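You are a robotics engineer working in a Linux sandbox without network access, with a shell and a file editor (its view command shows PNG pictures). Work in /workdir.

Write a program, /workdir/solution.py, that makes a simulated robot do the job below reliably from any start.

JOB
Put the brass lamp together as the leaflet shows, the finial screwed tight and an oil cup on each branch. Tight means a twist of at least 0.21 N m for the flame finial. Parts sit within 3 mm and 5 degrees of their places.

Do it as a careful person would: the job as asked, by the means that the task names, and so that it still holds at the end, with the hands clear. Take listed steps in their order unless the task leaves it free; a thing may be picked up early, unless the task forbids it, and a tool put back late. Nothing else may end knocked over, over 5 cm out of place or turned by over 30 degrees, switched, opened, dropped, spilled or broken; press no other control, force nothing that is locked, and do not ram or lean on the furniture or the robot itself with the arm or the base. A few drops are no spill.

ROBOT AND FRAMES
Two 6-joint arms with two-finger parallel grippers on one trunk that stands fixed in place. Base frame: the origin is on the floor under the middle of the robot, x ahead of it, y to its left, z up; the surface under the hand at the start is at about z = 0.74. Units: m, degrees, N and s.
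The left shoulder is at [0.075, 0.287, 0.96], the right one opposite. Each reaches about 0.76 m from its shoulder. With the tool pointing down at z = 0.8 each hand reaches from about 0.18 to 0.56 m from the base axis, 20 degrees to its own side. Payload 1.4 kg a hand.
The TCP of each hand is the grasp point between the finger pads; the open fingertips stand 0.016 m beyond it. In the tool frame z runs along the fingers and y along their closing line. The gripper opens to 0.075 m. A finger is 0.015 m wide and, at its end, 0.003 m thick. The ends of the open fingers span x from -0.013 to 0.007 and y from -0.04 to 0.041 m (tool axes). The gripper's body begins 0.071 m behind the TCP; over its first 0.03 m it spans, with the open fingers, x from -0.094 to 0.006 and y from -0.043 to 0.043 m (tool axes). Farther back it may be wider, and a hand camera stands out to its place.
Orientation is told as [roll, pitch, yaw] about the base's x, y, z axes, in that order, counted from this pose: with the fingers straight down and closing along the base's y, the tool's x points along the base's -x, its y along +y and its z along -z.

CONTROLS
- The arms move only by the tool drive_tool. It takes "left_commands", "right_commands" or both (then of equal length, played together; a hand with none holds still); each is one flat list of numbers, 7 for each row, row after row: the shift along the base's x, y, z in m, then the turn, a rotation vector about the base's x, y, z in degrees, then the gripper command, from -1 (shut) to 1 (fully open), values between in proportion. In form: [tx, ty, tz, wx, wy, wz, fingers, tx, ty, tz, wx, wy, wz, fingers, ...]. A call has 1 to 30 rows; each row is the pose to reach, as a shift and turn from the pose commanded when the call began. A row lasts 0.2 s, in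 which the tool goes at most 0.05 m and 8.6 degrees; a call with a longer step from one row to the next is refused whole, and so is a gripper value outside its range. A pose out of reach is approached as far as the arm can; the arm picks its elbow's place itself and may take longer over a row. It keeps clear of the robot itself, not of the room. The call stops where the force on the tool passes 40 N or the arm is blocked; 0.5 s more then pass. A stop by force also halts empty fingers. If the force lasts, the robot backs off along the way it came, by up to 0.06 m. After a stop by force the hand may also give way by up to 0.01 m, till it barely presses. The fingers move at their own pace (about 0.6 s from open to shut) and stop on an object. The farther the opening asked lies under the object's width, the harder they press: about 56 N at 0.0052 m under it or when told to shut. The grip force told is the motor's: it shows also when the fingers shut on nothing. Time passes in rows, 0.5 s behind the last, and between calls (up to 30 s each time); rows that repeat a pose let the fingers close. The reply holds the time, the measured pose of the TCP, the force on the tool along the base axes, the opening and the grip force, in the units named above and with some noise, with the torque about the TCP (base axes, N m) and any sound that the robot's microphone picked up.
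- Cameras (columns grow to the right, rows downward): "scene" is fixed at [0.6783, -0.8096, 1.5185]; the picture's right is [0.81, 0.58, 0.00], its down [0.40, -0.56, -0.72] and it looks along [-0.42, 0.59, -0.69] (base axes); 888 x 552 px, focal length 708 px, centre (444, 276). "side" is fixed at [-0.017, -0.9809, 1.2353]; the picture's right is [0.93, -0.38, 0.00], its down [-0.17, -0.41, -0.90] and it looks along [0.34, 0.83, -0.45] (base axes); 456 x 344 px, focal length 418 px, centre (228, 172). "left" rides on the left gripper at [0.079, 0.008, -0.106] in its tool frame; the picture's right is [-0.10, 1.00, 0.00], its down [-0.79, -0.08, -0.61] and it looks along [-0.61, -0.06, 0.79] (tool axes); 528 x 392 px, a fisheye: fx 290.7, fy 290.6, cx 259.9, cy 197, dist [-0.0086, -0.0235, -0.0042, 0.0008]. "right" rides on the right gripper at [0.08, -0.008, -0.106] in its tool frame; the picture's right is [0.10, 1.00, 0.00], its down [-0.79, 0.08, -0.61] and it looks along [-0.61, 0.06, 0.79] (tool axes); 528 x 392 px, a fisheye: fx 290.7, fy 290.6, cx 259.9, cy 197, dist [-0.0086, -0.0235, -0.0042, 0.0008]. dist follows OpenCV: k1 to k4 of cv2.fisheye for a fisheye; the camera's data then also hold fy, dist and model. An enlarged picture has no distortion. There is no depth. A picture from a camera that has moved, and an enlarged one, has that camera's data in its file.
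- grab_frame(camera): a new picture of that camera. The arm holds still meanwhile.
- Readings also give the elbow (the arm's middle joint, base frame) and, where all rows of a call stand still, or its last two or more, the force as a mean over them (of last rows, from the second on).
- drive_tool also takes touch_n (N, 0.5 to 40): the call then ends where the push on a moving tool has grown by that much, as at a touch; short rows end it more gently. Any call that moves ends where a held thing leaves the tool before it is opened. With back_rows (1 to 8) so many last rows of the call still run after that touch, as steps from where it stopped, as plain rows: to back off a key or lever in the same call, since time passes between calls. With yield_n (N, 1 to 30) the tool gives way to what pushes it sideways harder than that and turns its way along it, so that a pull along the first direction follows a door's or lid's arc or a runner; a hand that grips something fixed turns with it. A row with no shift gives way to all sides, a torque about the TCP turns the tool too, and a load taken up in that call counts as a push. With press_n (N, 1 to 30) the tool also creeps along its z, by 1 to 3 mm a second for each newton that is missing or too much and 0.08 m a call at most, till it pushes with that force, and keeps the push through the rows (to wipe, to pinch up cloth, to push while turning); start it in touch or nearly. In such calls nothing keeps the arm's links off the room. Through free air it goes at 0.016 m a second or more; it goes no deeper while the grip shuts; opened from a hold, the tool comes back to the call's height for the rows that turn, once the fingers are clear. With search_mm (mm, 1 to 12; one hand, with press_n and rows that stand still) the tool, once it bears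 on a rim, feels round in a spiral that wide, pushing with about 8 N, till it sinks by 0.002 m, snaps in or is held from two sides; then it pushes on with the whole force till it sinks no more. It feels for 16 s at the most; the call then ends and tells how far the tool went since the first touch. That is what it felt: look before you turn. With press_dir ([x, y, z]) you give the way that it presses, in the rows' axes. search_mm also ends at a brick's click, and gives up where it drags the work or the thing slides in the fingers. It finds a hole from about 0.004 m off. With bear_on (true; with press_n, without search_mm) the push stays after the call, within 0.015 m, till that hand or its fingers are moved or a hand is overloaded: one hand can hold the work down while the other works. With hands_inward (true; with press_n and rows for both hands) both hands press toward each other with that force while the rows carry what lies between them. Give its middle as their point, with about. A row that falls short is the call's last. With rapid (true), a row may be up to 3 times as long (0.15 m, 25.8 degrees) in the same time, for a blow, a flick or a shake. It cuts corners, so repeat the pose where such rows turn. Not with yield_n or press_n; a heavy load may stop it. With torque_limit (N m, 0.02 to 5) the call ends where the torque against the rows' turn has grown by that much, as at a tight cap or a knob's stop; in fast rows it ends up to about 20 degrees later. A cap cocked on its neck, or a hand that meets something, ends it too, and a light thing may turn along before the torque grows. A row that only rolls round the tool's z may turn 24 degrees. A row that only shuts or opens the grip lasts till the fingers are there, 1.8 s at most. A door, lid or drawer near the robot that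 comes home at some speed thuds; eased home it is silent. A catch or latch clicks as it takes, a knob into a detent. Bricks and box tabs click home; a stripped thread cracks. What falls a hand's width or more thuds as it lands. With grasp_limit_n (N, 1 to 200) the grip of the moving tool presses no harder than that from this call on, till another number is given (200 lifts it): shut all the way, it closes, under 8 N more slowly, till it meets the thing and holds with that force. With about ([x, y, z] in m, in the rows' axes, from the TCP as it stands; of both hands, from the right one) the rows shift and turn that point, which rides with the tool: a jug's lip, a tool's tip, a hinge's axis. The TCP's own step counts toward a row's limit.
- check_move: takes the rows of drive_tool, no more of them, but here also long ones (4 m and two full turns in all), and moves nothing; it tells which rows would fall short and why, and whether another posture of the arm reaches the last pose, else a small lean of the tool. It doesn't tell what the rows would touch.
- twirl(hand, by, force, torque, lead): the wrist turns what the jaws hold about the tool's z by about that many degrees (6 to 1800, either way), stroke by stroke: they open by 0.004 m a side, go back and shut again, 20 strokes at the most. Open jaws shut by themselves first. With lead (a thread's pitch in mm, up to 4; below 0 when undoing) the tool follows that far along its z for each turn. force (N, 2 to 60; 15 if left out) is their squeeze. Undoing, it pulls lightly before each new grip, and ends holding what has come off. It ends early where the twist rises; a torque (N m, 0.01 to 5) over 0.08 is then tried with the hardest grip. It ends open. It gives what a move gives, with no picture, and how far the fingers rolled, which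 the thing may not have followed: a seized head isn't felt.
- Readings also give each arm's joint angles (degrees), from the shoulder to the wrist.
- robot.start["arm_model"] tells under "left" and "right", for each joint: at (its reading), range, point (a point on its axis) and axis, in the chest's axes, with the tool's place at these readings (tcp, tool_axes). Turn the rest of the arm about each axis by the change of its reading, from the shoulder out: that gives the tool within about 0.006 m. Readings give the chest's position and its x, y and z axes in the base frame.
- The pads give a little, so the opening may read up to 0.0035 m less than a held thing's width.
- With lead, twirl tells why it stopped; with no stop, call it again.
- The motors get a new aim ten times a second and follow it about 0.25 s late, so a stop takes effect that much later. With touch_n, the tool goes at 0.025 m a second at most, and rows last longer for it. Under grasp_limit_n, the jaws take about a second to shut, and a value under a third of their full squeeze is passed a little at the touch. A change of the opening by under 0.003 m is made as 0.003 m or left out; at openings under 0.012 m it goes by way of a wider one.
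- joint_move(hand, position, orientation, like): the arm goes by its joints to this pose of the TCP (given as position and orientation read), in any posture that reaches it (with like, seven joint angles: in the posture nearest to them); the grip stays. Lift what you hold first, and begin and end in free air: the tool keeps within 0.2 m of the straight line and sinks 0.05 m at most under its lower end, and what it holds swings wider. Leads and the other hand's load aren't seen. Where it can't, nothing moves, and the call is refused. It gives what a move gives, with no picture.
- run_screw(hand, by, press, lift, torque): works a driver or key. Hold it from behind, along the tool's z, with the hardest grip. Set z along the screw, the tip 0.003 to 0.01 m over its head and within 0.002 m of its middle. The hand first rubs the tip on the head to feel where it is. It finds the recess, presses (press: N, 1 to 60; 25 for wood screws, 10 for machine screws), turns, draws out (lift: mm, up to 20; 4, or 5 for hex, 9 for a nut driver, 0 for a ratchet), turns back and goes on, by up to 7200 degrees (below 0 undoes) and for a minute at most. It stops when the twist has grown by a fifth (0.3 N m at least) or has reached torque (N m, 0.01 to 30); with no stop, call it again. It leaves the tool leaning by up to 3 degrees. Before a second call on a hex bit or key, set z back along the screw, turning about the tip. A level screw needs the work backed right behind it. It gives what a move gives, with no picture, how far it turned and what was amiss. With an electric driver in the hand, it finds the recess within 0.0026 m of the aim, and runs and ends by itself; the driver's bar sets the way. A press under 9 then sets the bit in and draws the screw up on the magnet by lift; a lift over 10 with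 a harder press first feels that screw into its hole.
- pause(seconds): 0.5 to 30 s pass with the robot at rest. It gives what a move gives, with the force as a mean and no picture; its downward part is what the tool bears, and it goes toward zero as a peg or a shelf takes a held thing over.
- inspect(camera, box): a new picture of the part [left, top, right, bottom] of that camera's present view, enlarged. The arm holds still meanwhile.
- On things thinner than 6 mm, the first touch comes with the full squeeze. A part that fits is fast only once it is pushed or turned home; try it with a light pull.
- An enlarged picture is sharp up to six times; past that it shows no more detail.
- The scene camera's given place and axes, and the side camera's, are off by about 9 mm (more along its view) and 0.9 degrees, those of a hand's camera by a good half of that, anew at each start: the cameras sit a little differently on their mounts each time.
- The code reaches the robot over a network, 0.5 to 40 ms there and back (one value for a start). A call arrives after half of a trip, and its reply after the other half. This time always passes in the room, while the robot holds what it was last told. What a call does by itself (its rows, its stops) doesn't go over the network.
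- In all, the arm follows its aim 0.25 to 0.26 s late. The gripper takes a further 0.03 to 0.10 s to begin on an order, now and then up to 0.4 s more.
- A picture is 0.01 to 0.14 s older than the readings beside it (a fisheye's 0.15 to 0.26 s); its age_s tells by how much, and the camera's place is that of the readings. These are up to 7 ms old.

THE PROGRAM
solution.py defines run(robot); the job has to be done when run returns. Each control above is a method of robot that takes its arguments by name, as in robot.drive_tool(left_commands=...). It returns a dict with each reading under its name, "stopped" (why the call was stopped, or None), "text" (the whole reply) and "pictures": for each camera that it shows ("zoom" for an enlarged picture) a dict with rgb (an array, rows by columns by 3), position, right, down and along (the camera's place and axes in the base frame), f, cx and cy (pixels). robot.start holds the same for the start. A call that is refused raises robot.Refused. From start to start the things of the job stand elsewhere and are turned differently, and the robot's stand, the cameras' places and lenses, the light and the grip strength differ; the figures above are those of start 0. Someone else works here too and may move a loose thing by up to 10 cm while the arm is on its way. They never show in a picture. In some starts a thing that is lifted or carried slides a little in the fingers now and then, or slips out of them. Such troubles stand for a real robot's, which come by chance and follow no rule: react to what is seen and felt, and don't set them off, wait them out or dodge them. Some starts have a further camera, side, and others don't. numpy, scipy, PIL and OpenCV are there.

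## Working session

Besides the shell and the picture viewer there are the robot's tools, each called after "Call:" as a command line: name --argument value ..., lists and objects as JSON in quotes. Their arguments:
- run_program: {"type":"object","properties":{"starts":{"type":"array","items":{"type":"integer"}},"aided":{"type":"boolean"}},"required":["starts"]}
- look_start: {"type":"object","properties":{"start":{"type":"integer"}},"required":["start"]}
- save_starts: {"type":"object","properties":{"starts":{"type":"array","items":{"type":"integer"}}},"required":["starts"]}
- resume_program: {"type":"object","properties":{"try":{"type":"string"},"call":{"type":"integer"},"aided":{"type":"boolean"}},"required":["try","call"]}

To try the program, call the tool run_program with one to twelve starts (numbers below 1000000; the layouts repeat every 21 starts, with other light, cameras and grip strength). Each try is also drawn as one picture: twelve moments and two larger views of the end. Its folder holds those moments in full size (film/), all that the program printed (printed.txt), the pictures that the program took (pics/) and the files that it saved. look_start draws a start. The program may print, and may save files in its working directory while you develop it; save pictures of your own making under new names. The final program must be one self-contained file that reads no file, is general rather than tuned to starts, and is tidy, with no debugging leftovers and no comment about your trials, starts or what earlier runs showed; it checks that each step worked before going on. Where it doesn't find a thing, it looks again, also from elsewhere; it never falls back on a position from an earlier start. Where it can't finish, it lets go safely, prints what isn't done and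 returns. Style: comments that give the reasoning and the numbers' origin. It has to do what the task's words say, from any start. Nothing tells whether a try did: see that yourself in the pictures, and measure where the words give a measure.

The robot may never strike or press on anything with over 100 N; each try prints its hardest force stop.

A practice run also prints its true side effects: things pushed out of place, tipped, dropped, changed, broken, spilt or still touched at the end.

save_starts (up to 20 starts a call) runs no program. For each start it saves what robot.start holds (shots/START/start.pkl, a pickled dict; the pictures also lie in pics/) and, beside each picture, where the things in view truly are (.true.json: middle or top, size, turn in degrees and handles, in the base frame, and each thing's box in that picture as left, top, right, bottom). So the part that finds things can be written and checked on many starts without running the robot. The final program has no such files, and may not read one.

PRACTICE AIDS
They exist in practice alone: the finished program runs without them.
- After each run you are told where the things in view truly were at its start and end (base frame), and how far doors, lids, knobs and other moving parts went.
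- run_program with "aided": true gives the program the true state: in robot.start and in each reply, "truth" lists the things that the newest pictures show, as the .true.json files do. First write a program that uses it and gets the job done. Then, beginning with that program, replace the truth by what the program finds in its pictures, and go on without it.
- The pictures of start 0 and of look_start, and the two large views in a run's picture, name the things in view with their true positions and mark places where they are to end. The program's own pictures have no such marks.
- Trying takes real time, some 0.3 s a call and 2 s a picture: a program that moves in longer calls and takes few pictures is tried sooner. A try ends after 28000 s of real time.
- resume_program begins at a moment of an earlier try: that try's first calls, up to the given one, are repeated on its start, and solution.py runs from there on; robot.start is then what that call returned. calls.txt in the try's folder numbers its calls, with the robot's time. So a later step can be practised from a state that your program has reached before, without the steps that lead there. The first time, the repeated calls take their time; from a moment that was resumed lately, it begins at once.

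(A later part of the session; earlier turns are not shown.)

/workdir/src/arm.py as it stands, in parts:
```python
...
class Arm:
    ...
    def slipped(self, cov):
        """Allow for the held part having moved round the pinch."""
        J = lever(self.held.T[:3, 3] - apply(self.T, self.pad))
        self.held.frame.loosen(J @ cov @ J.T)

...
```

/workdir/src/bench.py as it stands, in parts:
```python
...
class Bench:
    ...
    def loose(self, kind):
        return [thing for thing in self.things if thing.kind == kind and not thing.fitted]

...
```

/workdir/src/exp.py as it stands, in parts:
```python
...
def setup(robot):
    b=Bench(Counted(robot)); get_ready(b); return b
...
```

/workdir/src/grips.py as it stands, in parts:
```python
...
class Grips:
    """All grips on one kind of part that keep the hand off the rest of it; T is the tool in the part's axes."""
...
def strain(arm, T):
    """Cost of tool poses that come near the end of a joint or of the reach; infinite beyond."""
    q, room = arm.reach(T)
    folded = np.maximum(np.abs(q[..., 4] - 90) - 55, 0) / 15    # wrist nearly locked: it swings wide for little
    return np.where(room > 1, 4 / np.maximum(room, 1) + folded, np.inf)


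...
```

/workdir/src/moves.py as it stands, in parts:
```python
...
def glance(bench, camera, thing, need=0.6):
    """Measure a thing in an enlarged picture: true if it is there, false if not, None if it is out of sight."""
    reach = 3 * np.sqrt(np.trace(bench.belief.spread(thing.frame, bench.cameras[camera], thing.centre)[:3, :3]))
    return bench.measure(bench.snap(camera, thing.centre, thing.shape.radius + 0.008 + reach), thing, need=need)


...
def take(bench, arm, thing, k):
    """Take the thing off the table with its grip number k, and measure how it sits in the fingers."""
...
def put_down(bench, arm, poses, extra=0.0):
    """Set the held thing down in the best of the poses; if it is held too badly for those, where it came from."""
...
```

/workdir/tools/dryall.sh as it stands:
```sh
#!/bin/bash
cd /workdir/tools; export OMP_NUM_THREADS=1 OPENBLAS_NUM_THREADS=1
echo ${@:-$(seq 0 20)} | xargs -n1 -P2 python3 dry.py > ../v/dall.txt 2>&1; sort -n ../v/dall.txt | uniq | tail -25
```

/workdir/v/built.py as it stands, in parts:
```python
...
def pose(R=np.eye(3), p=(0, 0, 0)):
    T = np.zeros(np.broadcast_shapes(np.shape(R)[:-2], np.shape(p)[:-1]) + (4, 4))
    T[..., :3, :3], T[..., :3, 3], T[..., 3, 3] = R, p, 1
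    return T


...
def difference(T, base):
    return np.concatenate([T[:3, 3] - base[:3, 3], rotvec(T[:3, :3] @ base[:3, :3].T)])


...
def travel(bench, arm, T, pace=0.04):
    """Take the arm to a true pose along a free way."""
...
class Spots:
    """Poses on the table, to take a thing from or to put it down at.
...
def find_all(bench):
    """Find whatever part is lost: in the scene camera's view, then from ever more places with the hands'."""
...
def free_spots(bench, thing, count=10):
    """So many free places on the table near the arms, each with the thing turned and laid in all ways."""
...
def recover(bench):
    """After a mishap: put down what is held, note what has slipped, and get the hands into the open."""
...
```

```bash
cd /workdir; cat src/main.py src/dev.py src/exp.py solution.py src/bench.py
```

```text
from job import *


def run(robot):
    bench = Bench(robot)
    DEV.bench = bench  # DEV
    try:
        get_ready(bench)
        assemble(bench)
    except Trouble as trouble:
        print(f'Cannot go on: {trouble}.')
    left = [name for name, _ in steps_left(bench)]
    if left:
        recover(bench)
    print('Not done: ' + ', '.join(left) + '.' if left else 'The lamp is together and its finial is tight.')
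import os, time, cv2, numpy as np
np.set_printoptions(precision=1, suppress=True, linewidth=170)
class DEV:
    f = None; cap = 1e9; n = 0; calls = 0; on = True; t0 = time.time(); pics = True; dump = False
def log(*a):
    if not DEV.on: return
    if DEV.f is None: DEV.f = open('log.txt', 'w')
    print('%4d' % DEV.calls, *[round(float(x), 2) if isinstance(x, (float, np.floating)) else x for x in a], file=DEV.f, flush=True)
def show(t, name, need):
    if not DEV.on: return
    DEV.n += 1
    d = (t.T[:3, 3] - t.guess[:3, 3]) * 1000
    log('   fit#%d %s %s q %.2f sur %.0f share %.2f' % (DEV.n, getattr(t.view, 'name', ''), name, t.quality, t.surprise, t.share), d, '' if t.worth >= need else 'REJECTED')
    if DEV.dump==2 and t.view.dist is None and name!='jaws' and t.scale>2500:
        import pickle; os.makedirs('dump',exist_ok=True); v=t.view
        pickle.dump(dict(name=name,png=cv2.imencode('.png',v.rgb)[1],f=v.f,c=v.c,C=t.camera,T=t.T,q=t.quality,cam=v.name,solids=getattr(t.hidden,'solids',None)),open('dump/%04d.pkl'%DEV.n,'wb'))
    if not DEV.pics or not hasattr(t, 'px') or not len(t.px): return
    import copy
    t = copy.copy(t)
    if not t.draw(): return
    t.probe(4); t.match(0)
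    c = (t.px.min(0) + t.px.max(0)) / 2; h = np.ptp(t.px, axis=0).max() * .7 + 8; s = 300 / (2 * h)
    im = cv2.warpAffine(t.view.rgb[:, :, ::-1].copy(), np.array([[s, 0, 150 - c[0] * s], [0, s, 150 - c[1] * s]]), (300, 300))
    for p, g, f in zip(t.px, t.gap, t.found):
        ok = f > 0.15 and abs(g) < 1 + 1.6 * t.sigma
        cv2.circle(im, tuple(np.rint(((p - c) * s + 150) * 16).astype(int)), 16, (0, 255, 0) if ok else (255, 0, 255), -1, cv2.LINE_AA, 4)
    os.makedirs('fits', exist_ok=True); cv2.imwrite('fits/%04d.jpg' % DEV.n, im, [cv2.IMWRITE_JPEG_QUALITY, 85])
def bend(arm, behind, way, n):
    if DEV.on and os.path.exists('log.txt'):
        with open('bend.txt', 'a') as f: print(arm.side, arm.held.kind if arm.holds() else 'none', n, *np.round(np.r_[arm.q, behind, way, arm.droop(arm.q)], 3), file=f)
DEV.bend = bend
from contextlib import contextmanager
@contextmanager
def suppress(E):
    try: yield
    except E as e: log('trouble passed over:', e)
class Counted:
    def __init__(self, robot): self.robot = robot; self.start = robot.start; self.Refused = robot.Refused; self.truth = robot.start.get('truth')
    def __getattr__(self, name):
        def call(**kw):
            if DEV.calls > DEV.cap: DEV.cap = 1e9; raise TimeoutError('call cap')
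            r = getattr(self.robot, name)(**kw); DEV.calls += 1; self.last = r
            if 'ound' in r.get('text', ''): log('SOUND', [l for l in r['text'].split('\n') if 'ound' in l])
            return r
        return call
from main import *
import main, sys,os,pickle; sys.path.insert(0,'/workdir/tools')
from sim0 import true_pose, KEY
DEV.on=True
def alltruth(robot):
    seen={}; pics={}
    for c in ('scene','side','left','right'):
        try: r=robot.grab_frame(camera=c)
        except robot.Refused: continue
        pics.update(r['pictures'])
        for t in r.get('truth',[]): seen[tuple(t['centre'])]=t
    return list(seen.values()),dict(robot.start,pictures=pics)
def compare_truth(b,thing,truth):
    L=[true_pose(t) for t in truth]
    if not L or thing.kind in FIXTURES: return 'at %s %.0f'%(thing.T[:3,3]*100,heading(thing.T[:3,0]))
    k,T=min(L,key=lambda x:norm(apply(x[1],SHAPE[x[0]].centre)-thing.centre))
    per=1 if k in ROUND else SYMMETRY.get(k,360)
    d=(thing.centre-apply(T,SHAPE[k].centre))*1000; yaw=wrapped(heading(thing.T[:3,0])-heading(T[:3,0]),per)
    return '%s d %s yaw %.0f up %s true %s'%('ok' if k==thing.kind and norm(d)<30 else 'WRONG '+k,d,yaw,thing.T[2,:3],T[2,:3])
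def found(b,thing,view): log('FOUND',thing.kind,view.name,compare_truth(b,thing,b.robot.last.get('truth',[])))
DEV.found=found
def keep(b,view,*more):
    if not DEV.dump: return
    import gzip
    r=b.robot; b.robot=None; L=b.lenses; b.lenses=None; lens=[a.lens for a in b.arms]; lv=view.levels; view.levels=[]; rgb=view.rgb; view.rgb=cv2.imencode('.png',rgb)[1]
    for a in b.arms: a.lens=None
    for t in b.things: t.shape=t.shapes=None
    os.makedirs('keep',exist_ok=True); pickle.dump((b,view,r.last.get('truth',[]))+more,open('keep/%s%04d.pkl'%('z' if more else 'o',DEV.calls),'wb'))
    b.robot=r; b.lenses=L; view.levels=lv; view.rgb=rgb; reshape(b)
    for a,l in zip(b.arms,lens): a.lens=l
def reshape(b):
    for a in b.arms: a.working=0.0; a.nudge(0); a.home=home_for(a.side,b.cameras['scene'].T[:3,3])
    for t in b.things: t.shape=SHAPE[t.kind]; t.shapes=[t.shape,SHAPE['rod']] if t.kind=='foot' else [t.shape]
def unkeep(f):
    out=pickle.load(open(f,'rb')); reshape(out[0]); out[1].rgb=cv2.imdecode(out[1].rgb,1); return out
DEV.keep=keep
def setup(robot):
    b=Bench(Counted(robot)); get_ready(b); return b
def audit(b):
    seen={}
    for c in b.cameras:
        for t in b.robot.grab_frame(camera=c).get('truth',[]): seen[tuple(t['centre'])]=t
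    for t in b.things: log('AUDIT',t.kind,'LOST' if t.lost else compare_truth(b,t,list(seen.values())))
def save(b,*more):
    r=b.robot; b.robot=None
    pickle.dump((b,)+more,open('ckpt_%d.pkl'%DEV.calls,'wb')); b.robot=r; log('CKPT')
def load(robot,run,call):
    import glob
    out=pickle.load(open(glob.glob('/workdir/runs/%s*/ckpt_%d.pkl'%(run,call))[0],'rb')); b=out[0]
    b.robot=Counted(robot); DEV.calls=call
    reshape(b)
    return out if len(out)>1 else b
def tell(b,*names):
    r=b.robot.grab_frame(camera='scene')
    for t in r.get('truth',[]):
        if KEY[t['name']] in names: log('TRUE',{k:v for k,v in t.items() if k not in('size','box','handles')})
DEV.save=save
def guarded(f):
    def run(robot):
        import traceback
        try: f(robot)
        except Exception: log('CRASH',traceback.format_exc()[-900:]); print('crash')
        import resource; log('END',time.process_time(),time.time()-DEV.t0,resource.getrusage(0).ru_maxrss>>10)
    return run
import os; os.environ['OMP_NUM_THREADS']=os.environ['OPENBLAS_NUM_THREADS']='1'
import sys; sys.path.insert(0,'/workdir/src')
from exp import *
cv2.setNumThreads(1)
@guarded
def run(robot):
    DEV.cap=1700
    try: main.run(Counted(robot))
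    finally: b=DEV.bench; log('LEFT',[s[0] for s in steps_left(b)]); audit(b)
from space import *


# --- The parts, the cameras, and looking at the one with the other -------------------------------------------

# How each kind can rest on the table: the upward direction in its own axes and the height of its origin (mm).
UPRIGHT = ((0, 0, 1), 0)
RESTS = {kind: [UPRIGHT] for kind in ('foot', 'dish', 'stout', 'ring', 'slim', 'bowl', 'bead', 'cup')}
RESTS['branch'] = [((0.06, 1, 0), 6.6), ((0.06, -1, 0), 6.6), ((-0.36, 0, 0.93), 17), ((0.06, 0, 1), 17)]
RESTS['finial'] = [((0.22, 0.954, -0.2), 14.8), ((-0.22, 0.954, -0.2), 14.8)]
PUT_WAYS = {'branch': 3, 'finial': 1}    # how many of these are steady enough to put a part down in
LYING, TEETER = ('branch', 'finial'), doubt(0.0007, 2)      # these rest less surely than on a flat foot
ROUND = ('foot', 'dish', 'stout', 'slim', 'bead')     # these look alike however they are turned
SYMMETRY = {'ring': 90, 'bowl': 72, 'cup': 72}        # and these after so many degrees
# How a part may come to lie after a fall, worked out from its shape.
FALLEN = {'dish': [((0, 0, -1), 20)], 'bowl': [((0, 0, -1), 26)], 'ring': [((0, 0, -1), 18), ((1, 0, 0), 29)],
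          'stout': [((1, 0, 0), 19.4), ((0.9, 0, 0.45), 9.5), ((0.9, 0, -0.45), 27.4)], 'slim': [((1, 0, 0), 13.2)],
          'bead': [((1, 0, 0), 14.9)], 'cup': [((0, 0, -1), 28), ((0.95, 0, 0.31), 12)], 'finial': [UPRIGHT, ((0, 0.98, -0.2), 13)]}
FIXTURES = ('leaflet', 'block')


def laid(kind, rest, R, place):
    """Poses of a part at rest in one of its ways, turned by R, with its middle over a place on the table."""
    up, height = unit(rest[0]), rest[1] / 1000
    R = R @ rot(unit(np.cross(up, UP) + [1e-9, 0, 0]) * np.radians(angle(up, UP)))
    return pose(R, (place - R @ SHAPE[kind].centre) * [1, 1, 0] + [0, 0, TABLE + height])


def resting(shift, degrees):
    """Doubt of a thing that lies on a level face: free to slide and to turn, but not to rise or lean."""
    return doubt([shift, shift, 0.0002], [0.15, 0.15, degrees])


class Thing:
    """A part of the lamp: loose on the table, held by an arm, or fitted to another part."""

    def __init__(self, bench, kind, T, cov):
        self.kind, self.shape = kind, SHAPE[kind]
        self.fitted, self.seen, self.lost = False, False, True
        self.failures, self.place, self.origin = [], None, T
        self.frame = Frame(bench.belief, T, cov)
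        self.shapes = [self.shape, SHAPE['rod']] if kind == 'foot' else [self.shape]

    @property
    def T(self):
        return self.frame.T

    @property
    def centre(self):
        return apply(self.T, self.shape.centre)

    def skin(self):
        return apply(self.T, np.vstack([shape.skin() for shape in self.shapes]))

    def failed(self, arm, grips):
        """A cost for the grips that are like one that has failed with this arm."""
        cost = np.zeros(len(grips))
        for who, G in self.failures:
            apart = norm(grips[:, :3, :3].reshape(-1, 9) - G[:3, :3].ravel()) + norm(grips[:, :3, 3] - G[:3, 3]) / 0.03
            cost += (who is arm) * 1.2 * np.exp(-apart / 0.6)
        return cost

    def load(self):
        """A thinned-out skin, in the axes of the hand that holds the thing."""
        points = self.shape.skin()
        return apply(self.frame.local, points[::len(points) // 80 + 1])


class Bench:
    """The robot, and all that it knows of the table."""

    def __init__(self, robot):
        self.robot, self.belief = robot, Belief()
        self.things, self.clutter = [], np.zeros((0, 3))
        self.arms = [Arm(self, side) for side in SIDES]
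        # The side camera is left out: it is not always there, and too far off to tell small parts apart.
        self.lenses = {name: View(robot.start['pictures'][name]) for name in ('scene', *SIDES)}
        T = self.lenses['scene'].read       # the task: off by about 9 mm, more along the view, and 0.9 degrees
        self.cameras = {'scene': Frame(self.belief, T, doubt([0.008, 0.008, 0.016], 0.8, T[:3, :3]))}
        self.cameras.update({arm.side: arm.camera for arm in self.arms})
        self.aimed = self.tight = self.checked = False      # the steps of the job that add no part

    def other(self, arm):
        return self.arms[arm is self.arms[0]]

    def fitted(self, kind):
        return [thing for thing in self.things if thing.kind == kind and thing.fitted]

    def loose(self, kind):
        return [thing for thing in self.things if thing.kind == kind and not thing.fitted]

    def lost(self):
        return [thing for thing in self.things if thing.lost and thing.kind not in FIXTURES]

    def call(self, control, **arguments):
        try:
            return getattr(self.robot, control)(**arguments)
        except self.robot.Refused as refusal:
            raise Trouble(f'{control} was refused: {refusal}') from refusal

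    def snap(self, name, at=None, radius=0.0):
        """A camera's whole picture, or an enlarged one of a ball round a point; None if that is out of sight."""
        view = None
        if at is None:
            view = View(self.call('grab_frame', camera=name)['pictures'][name])
        else:
            lens, P = self.lenses[name], apply(inv(self.cameras[name].T), at)
            middle, half = lens.project(P), max(radius / norm(P) * lens.f, lens.h / 12)
            if angle(P, UP) < 56 and (middle > 8).all() and (middle < [lens.w - 8, lens.h - 8]).all():
                low, high = np.maximum(middle - half, 0), np.minimum(middle + half, [lens.w, lens.h])
                box = [int(v) for v in (*low, *high)]
                view = View(self.call('inspect', camera=name, box=box)['pictures']['zoom'])
        if view:
            view.camera, view.name = self.cameras[name], name
        return view

    def screen(self, camera, but=None, fingers=True, arms=None, margin=0.0005):
        """A test of which points the arms, and the parts but one, hide from a camera."""
        solids = [(shape, inv(t.T), margin) for t in self.things if t is not but and not t.lost for shape in t.shapes]
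        balls = [np.zeros((0, 4))]
        for arm in self.arms if arms is None else arms:
            centres, radii = arm.balls()
            own = camera is arm.camera
            if fingers:
                solids += [(SHAPE[name], inv(arm.T @ pose(p=[0, sign * arm.width / 2, 0])), margin + 0.001 * (not own))
                           for name, sign in (('finger', 1), ('thumb', -1))]
            solids.append((SHAPE['palm'], inv(arm.T), 0.0))
            if not own:
                balls.append(np.column_stack([centres, radii])[len(TIPS) + 16:])
        balls = np.vstack(balls)

        def hidden(eye, X):
            out = shaded(eye, X, balls[:, :3], balls[:, 3])
            for shape, back, grown in solids:
                if not out.all():
                    out[~out] = shape.hides(apply(back, eye), apply(back, X[~out]), grown)
            return out
        hidden.solids = [([k for k in SHAPE if SHAPE[k] is s][0], b, m) for s, b, m in solids]  # DEV
        return hidden

    def trace(self, view, thing, shape=None):
        """The thing's edges in a picture, as believed now."""
        cov = self.belief.spread(thing.frame, view.camera, thing.T[:3, 3])
        return Trace(view, view.camera.T, shape or thing.shape, thing.T, cov, self.screen(view.camera, thing))

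    def accept(self, trace, frame):
        self.belief.learn(frame, trace.view.camera, trace.T, trace.A, trace.b)

    def waver(self, thing, shift, degrees):
        """Add doubt to the hands and to a thing: it may move in the fingers, or turn and shift with what carries it."""
        for arm in self.arms:
            arm.loosen(doubt(shift / 2, shift * 110))
        if thing.frame.parent in self.arms:
            return thing.frame.parent.slipped(doubt(shift * 0.7, degrees))
        for part in self.things:
            if part is thing or part.kind == 'ring' and thing.kind in PEGS and thing.frame.parent:
                part.frame.loosen(resting(0, degrees * (part.kind not in ROUND)))
        root = thing.frame
        while root.parent:
            root = root.parent
        root.loosen(resting(shift / 2, 0))

    def measure(self, view, thing, shape=None, need=0.6):
        """Fit the thing in a picture and learn from it. True if it is there, False if not, None if hidden."""
        trace = self.trace(view, thing, shape) if view else None
        if not trace or not trace.draw() or trace.share < 0.2:
            return None
        holder = thing.frame.parent if thing.frame.parent in self.arms else None
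        before, best, nearest, draw = self.belief.cov, None, trace, np.random.default_rng(0)
        # The filter may be too sure: the lamp can shift, and a part can slide or swing in the fingers. The
        # wider the doubt that a match needs, the better it has to be.
        levels = [(0, 0, 0), (0.002, 2, 0.08), (0.006, 8, 0.16)] + [(0.006, 20, 0.17)] * 2 * bool(holder)
        for level, (shift, degrees, toll) in enumerate(levels):
            self.belief.cov, starts = before.copy(), []
            self.waver(thing, shift, degrees)
            if holder and shift:
                swings = draw.normal(0, np.radians(degrees) * np.array([0.6, 1.2, 0.6]), (level + 1, 3)) @ holder.T[:3, :3].T
                starts = [about(apply(holder.T, holder.pad), R) @ nearest.T for R in rot(np.vstack([swings, -swings]))]
            trace = self.trace(view, thing, shape).search(starts)
            nearest = max(nearest, trace, key=lambda fit: fit.quality)
            show(trace, (thing.kind if shape is not SHAPE['tip'] else 'tip') + '+' * bool(shift), need + toll)  # DEV
            if trace.worth - toll > (best[0] if best else need):
                best = trace.worth - toll, trace, self.belief.cov
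            if best and best[0] > 0.74:
                break
        self.belief.cov = best[2] if best else before
        if best:
            self.accept(best[1], thing.frame)
        return bool(best)

    def calibrate(self, arm):
        """Find the camera's true seat on the hand from the outlines of the fingers, at two openings."""
        good = 0
        for opening in (0.03, 0.06):
            arm.grip(opening)
            for view in (self.snap(arm.side), self.snap(arm.side, apply(arm.T, [0, 0, -0.005]), 0.055)):
                cov = self.belief.spread(arm, arm.camera, arm.T[:3, 3])
                trace = Trace(view, arm.camera.T, jaws(arm.width), arm.T, cov, self.screen(arm.camera, fingers=False))
                ray = unit(arm.T[:3, 3] - arm.camera.T[:3, 3])
                trace = trace.search([] if good else [shifted(arm.T, ray * d) for d in (-0.008, 0.008)])
                show(trace, 'jaws', 0.7)  # DEV
                if trace.worth > 0.7:
                    self.accept(trace, arm)
                    good += 1
        return good >= 3
```

```bash
cd /workdir; (tools/dryall.sh 18 10 15 4 > v/dry_out.txt 2>&1 &); cat src/space.py
```

```text
from arm import *


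# --- Keeping clear -------------------------------------------------------------------------------------------

TRUNK = np.array([[-0.2, -0.42, 0.0], [0.125, 0.42, 0.89]])     # corners of the plate that carries the arms
CLEAR = 0.015       # m kept round the hand on free moves: several times the error of a fast move


class Space:
    """Everything that one arm has to keep clear of, as it stands now."""

    def __init__(self, bench, arm, ignore=(), other=True):
        self.arm = arm
        things = [t for t in bench.things if t not in ignore and t is not arm.held]
        self.tree = cKDTree(np.vstack([bench.clutter] + [t.skin() for t in things]), balanced_tree=False, compact_nodes=False)
        self.other = bench.other(arm).balls() if other else None

    def clearance(self, q, width, load=None, floor=0.0):
        """Least free distance for each posture. Bulky parts of the arm count 5 mm larger than the fingertips.

        load: points of a held thing, in tool axes. floor: how much lower the table counts."""
        centres, radii = self.arm.balls(q, width)
        radii = radii + 0.005 * np.r_[~TIPS, np.ones(len(radii) - len(TIPS))]
        if load is not None:
            centres = np.concatenate([apply(self.arm.posed(q), load), centres], -2)
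            radii = np.r_[np.zeros(len(load)), radii]
        small = radii < 0.02
        gap = centres[..., 2] - TABLE + floor - radii
        for mine, far in ((small, 0.035), (~small, 0.09)):
            apart = self.tree.query(centres[..., mine, :], distance_upper_bound=far)[0]
            gap[..., mine] = np.minimum(gap[..., mine], apart - radii[mine])
        gap = gap.min(-1)
        # check_move shows that the robot keeps about 0.04 m from its plate and 0.015 m from its upper arm.
        ends, sizes = centres[..., :-4, :], radii[:-4]
        outside = np.maximum(np.maximum(TRUNK[0] - ends, ends - TRUNK[1]), 0)
        gap = np.minimum(gap, (norm(outside) - sizes).min(-1) - 0.034)
        hand = np.r_[:len(radii) - 40:5, len(radii) - 40:len(radii) - 12]
        upper = norm(centres[..., hand, None, :] - centres[..., None, -4:, :])
        gap = np.minimum(gap, (upper - radii[hand, None] - radii[-4:]).min((-1, -2)) - 0.01)
        if self.other is not None:
            mine, theirs = ((r > 0.006) | (np.arange(len(r)) % 6 == 0) for r in (radii, self.other[1]))
            apart = norm(centres[..., mine, None, :] - self.other[0][theirs])
            gap = np.minimum(gap, (apart - radii[mine, None] - self.other[1][theirs]).min((-1, -2)) - 0.015)
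        return gap

    def route(self, goal, width):
        """Joint angles along a free way to the goal. If need be, it first leads out of the tight ends."""
        start, load = self.arm.q, self.arm.held.load() if self.arm.held else None
        with suppress(Trouble):
            return self.link(start, goal, width, load)
        outward, inward = self.escape(start, width, load), self.escape(goal, width, load)
        return np.vstack([outward, self.link(outward[-1], inward[-1], width, load), inward[::-1]])

    def escape(self, q, width, load):
        """Small steps from a posture into the open, each the one of many drawn that gains most room."""
        way, draw = [q], np.random.default_rng(0)
        for _ in range(10):
            steps = way[-1] + np.linspace(0, 1, 5)[:, None, None] * draw.normal(0, [1, 1, 1, 2, 2, 3], (80, 6))
            gap = np.minimum(self.clearance(steps, width, load), 2 * CLEAR)
            gain = (gap[-1] - gap[0]) * (gap.min(0) > gap[0] - 0.0005) * (self.arm.reach(self.arm.posed(steps[-1]))[1] > 1)
            if gain.max() > 0.0005:
                way.append(steps[-1, gain.argmax()])
        return np.array(way)

    def link(self, start, goal, width, load):
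        """A free way between two postures: direct, or by way of one or two drawn ones."""
        arm = self.arm
        ends = self.clearance(np.array([start, goal]), width, load)
        tips = arm.posed(np.array([start, goal]))[:, :3, 3]

        def leg(a, b):
            return a + np.linspace(0, 1, int(np.abs((b - a) * [1, 1, 1, 0.6, 0.5, 0.4]).max() / 2) + 2)[1:, None] * (b - a)

        def free(a, b):
            # Near an end that is itself tight, the way need only widen with the distance from it.
            for q in (leg(a, b)[3::4], leg(a, b)):
                if len(q):
                    away = norm(arm.posed(q)[:, None, :3, 3] - tips)
                    need = np.minimum((ends - 0.002 + 0.15 * away).min(1), CLEAR)
                    if (self.clearance(q, width, load) < need).any():
                        return False
            return True

        if free(start, goal):
            return leg(start, goal)
        draw = np.random.default_rng(0)
        for scatter in (8, 16, 28, 45):
            vias = start + draw.uniform(0, 1, (70, 1)) * (goal - start) + draw.normal(0, scatter, (70, 6))
            vias = np.clip(vias - [0, 0.7 * scatter, 0, 0, 0, 0], Q_LOW + 8, Q_HIGH - 8)
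            vias = vias[(arm.reach(arm.posed(vias))[1] > 5) & (self.clearance(vias, width, load) > 1.5 * CLEAR)]
            vias = vias[np.argsort(norm(vias - start) + norm(vias - goal))]
            outward, inward = [], []
            for via in vias[:25]:
                out, back = free(start, via), free(via, goal)
                if out and back:
                    return np.vstack([leg(start, via), leg(via, goal)])
                outward, inward = outward + [via] * out, inward + [via] * back
            for a in outward[:4]:
                for b in inward[:4]:
                    if free(a, b):
                        return np.vstack([leg(start, a), leg(a, b), leg(b, goal)])
        raise Trouble(f'no free way for the {arm.side} arm')

    def way_out(self, T, width, length=0.05):
        """The straight way off a tight place that gains room soonest: its end, and the least room on it."""
        back = -T[:3, 2]
        ways = unit([back, back + 0.4 * UP, back + UP, back + 3 * UP, UP, back * [1, 1, 0]]
                    + [back + 0.4 * sign * T[:3, 0] for sign in (1, -1)])
        steps = length * np.array([0.06, 0.12, 0.2, 0.3, 0.45, 0.7, 1.0])
        poses = shifted(T, ways[:, None] * steps[:, None])
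        q, room = self.arm.reach(poses)
        usable = np.minimum.accumulate(room, 1) > min(self.arm.reach(T)[1], 0) - 0.5
        gap = np.where(usable, self.clearance(q, width, floor=0.003), -0.001)
        best = np.argmax(4 * gap.min(1) + np.minimum(gap, CLEAR).mean(1) + 0.01 * usable.mean(1))
        return [T, *poses[best]][usable[best].sum()], gap[best].min()


def travel(bench, arm, T, pace=0.04):
    """Take the arm to a true pose along a free way."""
    goal, room = arm.reach(T)
    if room < 0:
        raise Trouble(f'a pose is out of the {arm.side} arm\'s reach')
    q = Space(bench, arm).route(goal, arm.width)
    poses, last, rows = forward(arm.side, q)[0], arm.read, []
    for k in range(len(q) - 1):
        step = difference(poses[k + 1], last)
        # Short rows near both ends, where things are close and the arm would cut corners.
        near = min(norm(poses[k, :3, 3] - end[:3, 3]) for end in (arm.read, poses[-1]))
        if max(norm(step[:3]), norm(step[3:]) / 3.2) > min(pace, 0.015 + near / 2):
            rows, last = rows + [k], poses[k]
    arm.steer(q[rows + [-1]])


def withdraw(bench, arm):
    """Draw the hand straight back out of wherever it is."""
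    arm.follow([Space(bench, arm).way_out(arm.T, arm.width)[0]], 0.01, free=False)
```

```bash
cd /workdir; cat > solution.py <<'E'
import os; os.environ['OMP_NUM_THREADS']=os.environ['OPENBLAS_NUM_THREADS']='1'
import sys; sys.path.insert(0,'/workdir/src')
from exp import *
cv2.setNumThreads(1)
@guarded
def run(robot):
    b=setup(robot); g=Grips.of('branch'); base=g.cost.copy(); rng=np.random.default_rng()
    for w in rng.permutation([58.5,57,30,11.5,20]):
        try:
            find_all(b)
            g.cost=np.where((np.abs(g.width*1000-w)<0.01)&(np.abs(g.T[:,1,1])<0.1),base,np.inf)
            L=[t for t in b.loose('branch') if abs(t.T[2,1])>0.9]
            ways=[(Way(b,t,Spots(t.T[None])),t) for t in L]
            way,t=min(ways,key=lambda x:x[0].cost+rng.uniform(0,.6))
            log('TEST',w,way.cost)
            if not way.arm: continue
            a=way.arm; take(b,a,t,way.grip); L0=t.frame.local.copy()
            s=-MIRROR[a.side]
            T=pose(YAWS,[0.52,0.25*s,0.93])@inv(L0); c=strain(a,T); 
            if np.isfinite(c.min()):
                travel(b,a,T[c.argmin()]); a.slipped(SLIDING*4); ok=glance(b,a.side,t)
                log('UPRIGHT',w,ok,a.width*1000,difference(t.frame.local,L0)*[1e3,1e3,1e3,57,57,57])
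            put_down(b,a,free_spots(b,t,4)); t.failures.clear()
        except Trouble as e:
            log('TROUBLE',e); recover(b)
E
cat v/dry_out.txt
```

```text
(no output)
```

Call:
run_program --starts '[2,7,15,1]' --aided true

```text
start 2: the program ran to its end; ended at 33 s after 40 calls; force stops 0; side effects: none; picture: runs/029_start2/film.png
truly, at the start (base frame, m): lamp foot middle [0.45, 0.09, 0.849], turned -90.0 degrees; drip dish middle [0.529, 0.25, 0.75], turned 16.0 degrees; stout lamp stem middle [0.422, 0.359, 0.76], turned -62.0 degrees; branch ring middle [0.405, 0.276, 0.749], turned -38.0 degrees; slim lamp stem middle [0.325, 0.237, 0.765], turned -41.0 degrees; star oil bowl middle [0.548, 0.407, 0.753], turned -98.0 degrees; lamp bead middle [0.332, 0.382, 0.747], turned -39.0 degrees; lamp branch middle [0.337, -0.277, 0.748], turned 28.0 degrees; small oil cup middle [0.62, -0.257, 0.754], turned 172.0 degrees; lamp branch middle [0.439, -0.253, 0.748], turned -2.0 degrees; small oil cup middle [0.583, 0.056, 0.754], turned -63.0 degrees; lamp branch middle [0.343, 0.073, 0.748], turned -93.0 degrees; small oil cup middle [0.336, -0.183, 0.754], turned -86.0 degrees; lamp branch middle [0.389, -0.095, 0.748], turned 131.0 degrees; small oil cup middle [0.727, -0.041, 0.754], turned -44.0 degrees; flame finial middle [0.64, 0.14, 0.749], turned 178.0 degrees
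truly, at the end (base frame, m): lamp foot middle [0.45, 0.09, 0.849], turned -90.0 degrees; drip dish middle [0.529, 0.25, 0.75], turned 16.0 degrees; stout lamp stem middle [0.422, 0.359, 0.76], turned -62.0 degrees; branch ring middle [0.405, 0.276, 0.749], turned -38.0 degrees; slim lamp stem middle [0.325, 0.237, 0.765], turned -41.0 degrees; star oil bowl middle [0.548, 0.407, 0.753], turned -98.0 degrees; lamp bead middle [0.332, 0.382, 0.747], turned -39.0 degrees; lamp branch middle [0.337, -0.277, 0.748], turned 28.0 degrees; small oil cup middle [0.62, -0.257, 0.754], turned 172.0 degrees; lamp branch middle [0.439, -0.253, 0.748], turned -2.0 degrees; small oil cup middle [0.583, 0.056, 0.754], turned -63.0 degrees; lamp branch middle [0.343, 0.073, 0.748], turned -93.0 degrees; small oil cup middle [0.336, -0.183, 0.754], turned -86.0 degrees; lamp branch middle [0.389, -0.095, 0.748], turned 131.0 degrees; small oil cup middle [0.727, -0.041, 0.754], turned -44.0 degrees; flame finial middle [0.64, 0.14, 0.749], turned 178.0 degrees
crash

start 7: the program ran to its end; ended at 29 s after 41 calls; force stops 0; side effects: none; picture: runs/029_start7/film.png
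truly, at the start (base frame, m): lamp foot middle [0.451, 0.046, 0.849], turned -90.0 degrees; drip dish middle [0.547, 0.211, 0.75], turned 8.0 degrees; stout lamp stem middle [0.428, 0.201, 0.76], turned -97.0 degrees; branch ring middle [0.357, 0.25, 0.749], turned -97.0 degrees; slim lamp stem middle [0.375, 0.427, 0.765], turned 56.0 degrees; star oil bowl middle [0.513, 0.491, 0.753], turned 155.0 degrees; lamp bead middle [0.429, 0.378, 0.747], turned -85.0 degrees; lamp branch middle [0.348, 0.174, 0.748], turned -3.0 degrees; small oil cup middle [0.582, 0.074, 0.754], turned 126.0 degrees; lamp branch middle [0.317, -0.197, 0.748], turned -96.0 degrees; small oil cup middle [0.403, -0.185, 0.754], turned -36.0 degrees; lamp branch middle [0.725, -0.071, 0.748], turned -168.0 degrees; small oil cup middle [0.322, -0.015, 0.754], turned 161.0 degrees; lamp branch middle [0.407, -0.289, 0.748], turned 101.0 degrees; small oil cup middle [0.681, -0.191, 0.754], turned 90.0 degrees; flame finial middle [0.531, 0.363, 0.749], turned 166.0 degrees
truly, at the end (base frame, m): lamp foot middle [0.451, 0.046, 0.849], turned -90.0 degrees; drip dish middle [0.547, 0.211, 0.75], turned 8.0 degrees; stout lamp stem middle [0.428, 0.201, 0.76], turned -97.0 degrees; branch ring middle [0.357, 0.25, 0.749], turned -97.0 degrees; slim lamp stem middle [0.375, 0.427, 0.765], turned 56.0 degrees; star oil bowl middle [0.513, 0.491, 0.753], turned 155.0 degrees; lamp bead middle [0.429, 0.378, 0.747], turned -85.0 degrees; lamp branch middle [0.348, 0.174, 0.748], turned -3.0 degrees; small oil cup middle [0.582, 0.074, 0.754], turned 126.0 degrees; lamp branch middle [0.317, -0.197, 0.748], turned -96.0 degrees; small oil cup middle [0.403, -0.185, 0.754], turned -36.0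 degrees; lamp branch middle [0.725, -0.071, 0.748], turned -168.0 degrees; small oil cup middle [0.322, -0.015, 0.754], turned 161.0 degrees; lamp branch middle [0.407, -0.289, 0.748], turned 101.0 degrees; small oil cup middle [0.681, -0.191, 0.754], turned 90.0 degrees; flame finial middle [0.531, 0.363, 0.749], turned 166.0 degrees
crash

start 15: the program ran to its end; ended at 32 s after 41 calls; force stops 0; side effects: none; picture: runs/029_start15/film.png
truly, at the start (base frame, m): lamp foot middle [0.45, 0.09, 0.849], turned -90.0 degrees; drip dish middle [0.572, 0.279, 0.75], turned 167.0 degrees; stout lamp stem middle [0.359, 0.297, 0.76], turned 180.0 degrees; branch ring middle [0.434, 0.27, 0.749], turned -147.0 degrees; slim lamp stem middle [0.461, 0.362, 0.765], turned 51.0 degrees; star oil bowl middle [0.593, 0.427, 0.753], turned 130.0 degrees; lamp bead middle [0.53, 0.574, 0.747], turned -76.0 degrees; lamp branch middle [0.631, -0.162, 0.748], turned 67.0 degrees; small oil cup middle [0.341, -0.053, 0.754], turned -101.0 degrees; lamp branch middle [0.435, -0.085, 0.748], turned 75.0 degrees; small oil cup middle [0.574, 0.031, 0.754], turned 169.0 degrees; lamp branch middle [0.593, 0.105, 0.748], turned -176.0 degrees; small oil cup middle [0.383, -0.166, 0.754], turned -124.0 degrees; lamp branch middle [0.689, 0.022, 0.748], turned -122.0 degrees; small oil cup middle [0.458, -0.282, 0.754], turned 75.0 degrees; flame finial middle [0.328, 0.186, 0.749], turned 162.0 degrees
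truly, at the end (base frame, m): lamp foot middle [0.45, 0.09, 0.849], turned -90.0 degrees; drip dish middle [0.572, 0.279, 0.75], turned 167.0 degrees; stout lamp stem middle [0.359, 0.297, 0.76], turned 180.0 degrees; branch ring middle [0.434, 0.27, 0.749], turned -147.0 degrees; slim lamp stem middle [0.461, 0.362, 0.765], turned 51.0 degrees; star oil bowl middle [0.593, 0.427, 0.753], turned 130.0 degrees; lamp bead middle [0.53, 0.574, 0.747], turned -76.0 degrees; lamp branch middle [0.631, -0.162, 0.748], turned 67.0 degrees; small oil cup middle [0.341, -0.053, 0.754], turned -101.0 degrees; lamp branch middle [0.435, -0.085, 0.748], turned 75.0 degrees; small oil cup middle [0.574, 0.031, 0.754], turned 169.0 degrees; lamp branch middle [0.593, 0.105, 0.748], turned -176.0 degrees; small oil cup middle [0.383, -0.166, 0.754], turned -124.0 degrees; lamp branch middle [0.689, 0.022, 0.748], turned -122.0 degrees; small oil cup middle [0.458, -0.282, 0.754], turned 75.0 degrees; flame finial middle [0.328, 0.186, 0.749], turned 162.0 degrees
crash

start 1: the program ran to its end; ended at 31 s after 41 calls; force stops 0; side effects: none; picture: runs/029_start1/film.png
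truly, at the start (base frame, m): lamp foot middle [0.501, 0.038, 0.849], turned 75.0 degrees; drip dish middle [0.513, 0.278, 0.75], turned -7.0 degrees; stout lamp stem middle [0.365, 0.032, 0.76], turned 136.0 degrees; branch ring middle [0.361, 0.117, 0.749], turned 176.0 degrees; slim lamp stem middle [0.383, 0.296, 0.765], turned 48.0 degrees; star oil bowl middle [0.59, 0.423, 0.753], turned 38.0 degrees; lamp bead middle [0.444, 0.377, 0.747], turned -165.0 degrees; lamp branch middle [0.393, 0.206, 0.748], turned -4.0 degrees; small oil cup middle [0.708, 0.046, 0.754], turned 167.0 degrees; lamp branch middle [0.419, -0.264, 0.748], turned -1.0 degrees; small oil cup middle [0.648, -0.328, 0.754], turned -159.0 degrees; lamp branch middle [0.513, -0.171, 0.767], turned 10.0 degrees; small oil cup middle [0.382, -0.393, 0.754], turned 1.0 degrees; lamp branch middle [0.432, -0.183, 0.748], turned -159.0 degrees; small oil cup middle [0.376, -0.113, 0.754], turned -179.0 degrees; flame finial middle [0.7, -0.185, 0.749], turned -1.0 degrees
truly, at the end (base frame, m): lamp foot middle [0.501, 0.038, 0.849], turned 75.0 degrees; drip dish middle [0.513, 0.278, 0.75], turned -7.0 degrees; stout lamp stem middle [0.365, 0.032, 0.76], turned 136.0 degrees; branch ring middle [0.361, 0.117, 0.749], turned 176.0 degrees; slim lamp stem middle [0.383, 0.296, 0.765], turned 48.0 degrees; star oil bowl middle [0.59, 0.423, 0.753], turned 38.0 degrees; lamp bead middle [0.444, 0.377, 0.747], turned -165.0 degrees; lamp branch middle [0.393, 0.206, 0.748], turned -4.0 degrees; small oil cup middle [0.708, 0.046, 0.754], turned 167.0 degrees; lamp branch middle [0.419, -0.264, 0.748], turned -1.0 degrees; small oil cup middle [0.648, -0.328, 0.754], turned -159.0 degrees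; lamp branch middle [0.513, -0.171, 0.767], turned 10.0 degrees; small oil cup middle [0.382, -0.393, 0.754], turned 1.0 degrees; lamp branch middle [0.432, -0.183, 0.748], turned -159.0 degrees; small oil cup middle [0.376, -0.113, 0.754], turned -179.0 degrees; flame finial middle [0.7, -0.185, 0.749], turned -1.0 degrees
crash
```

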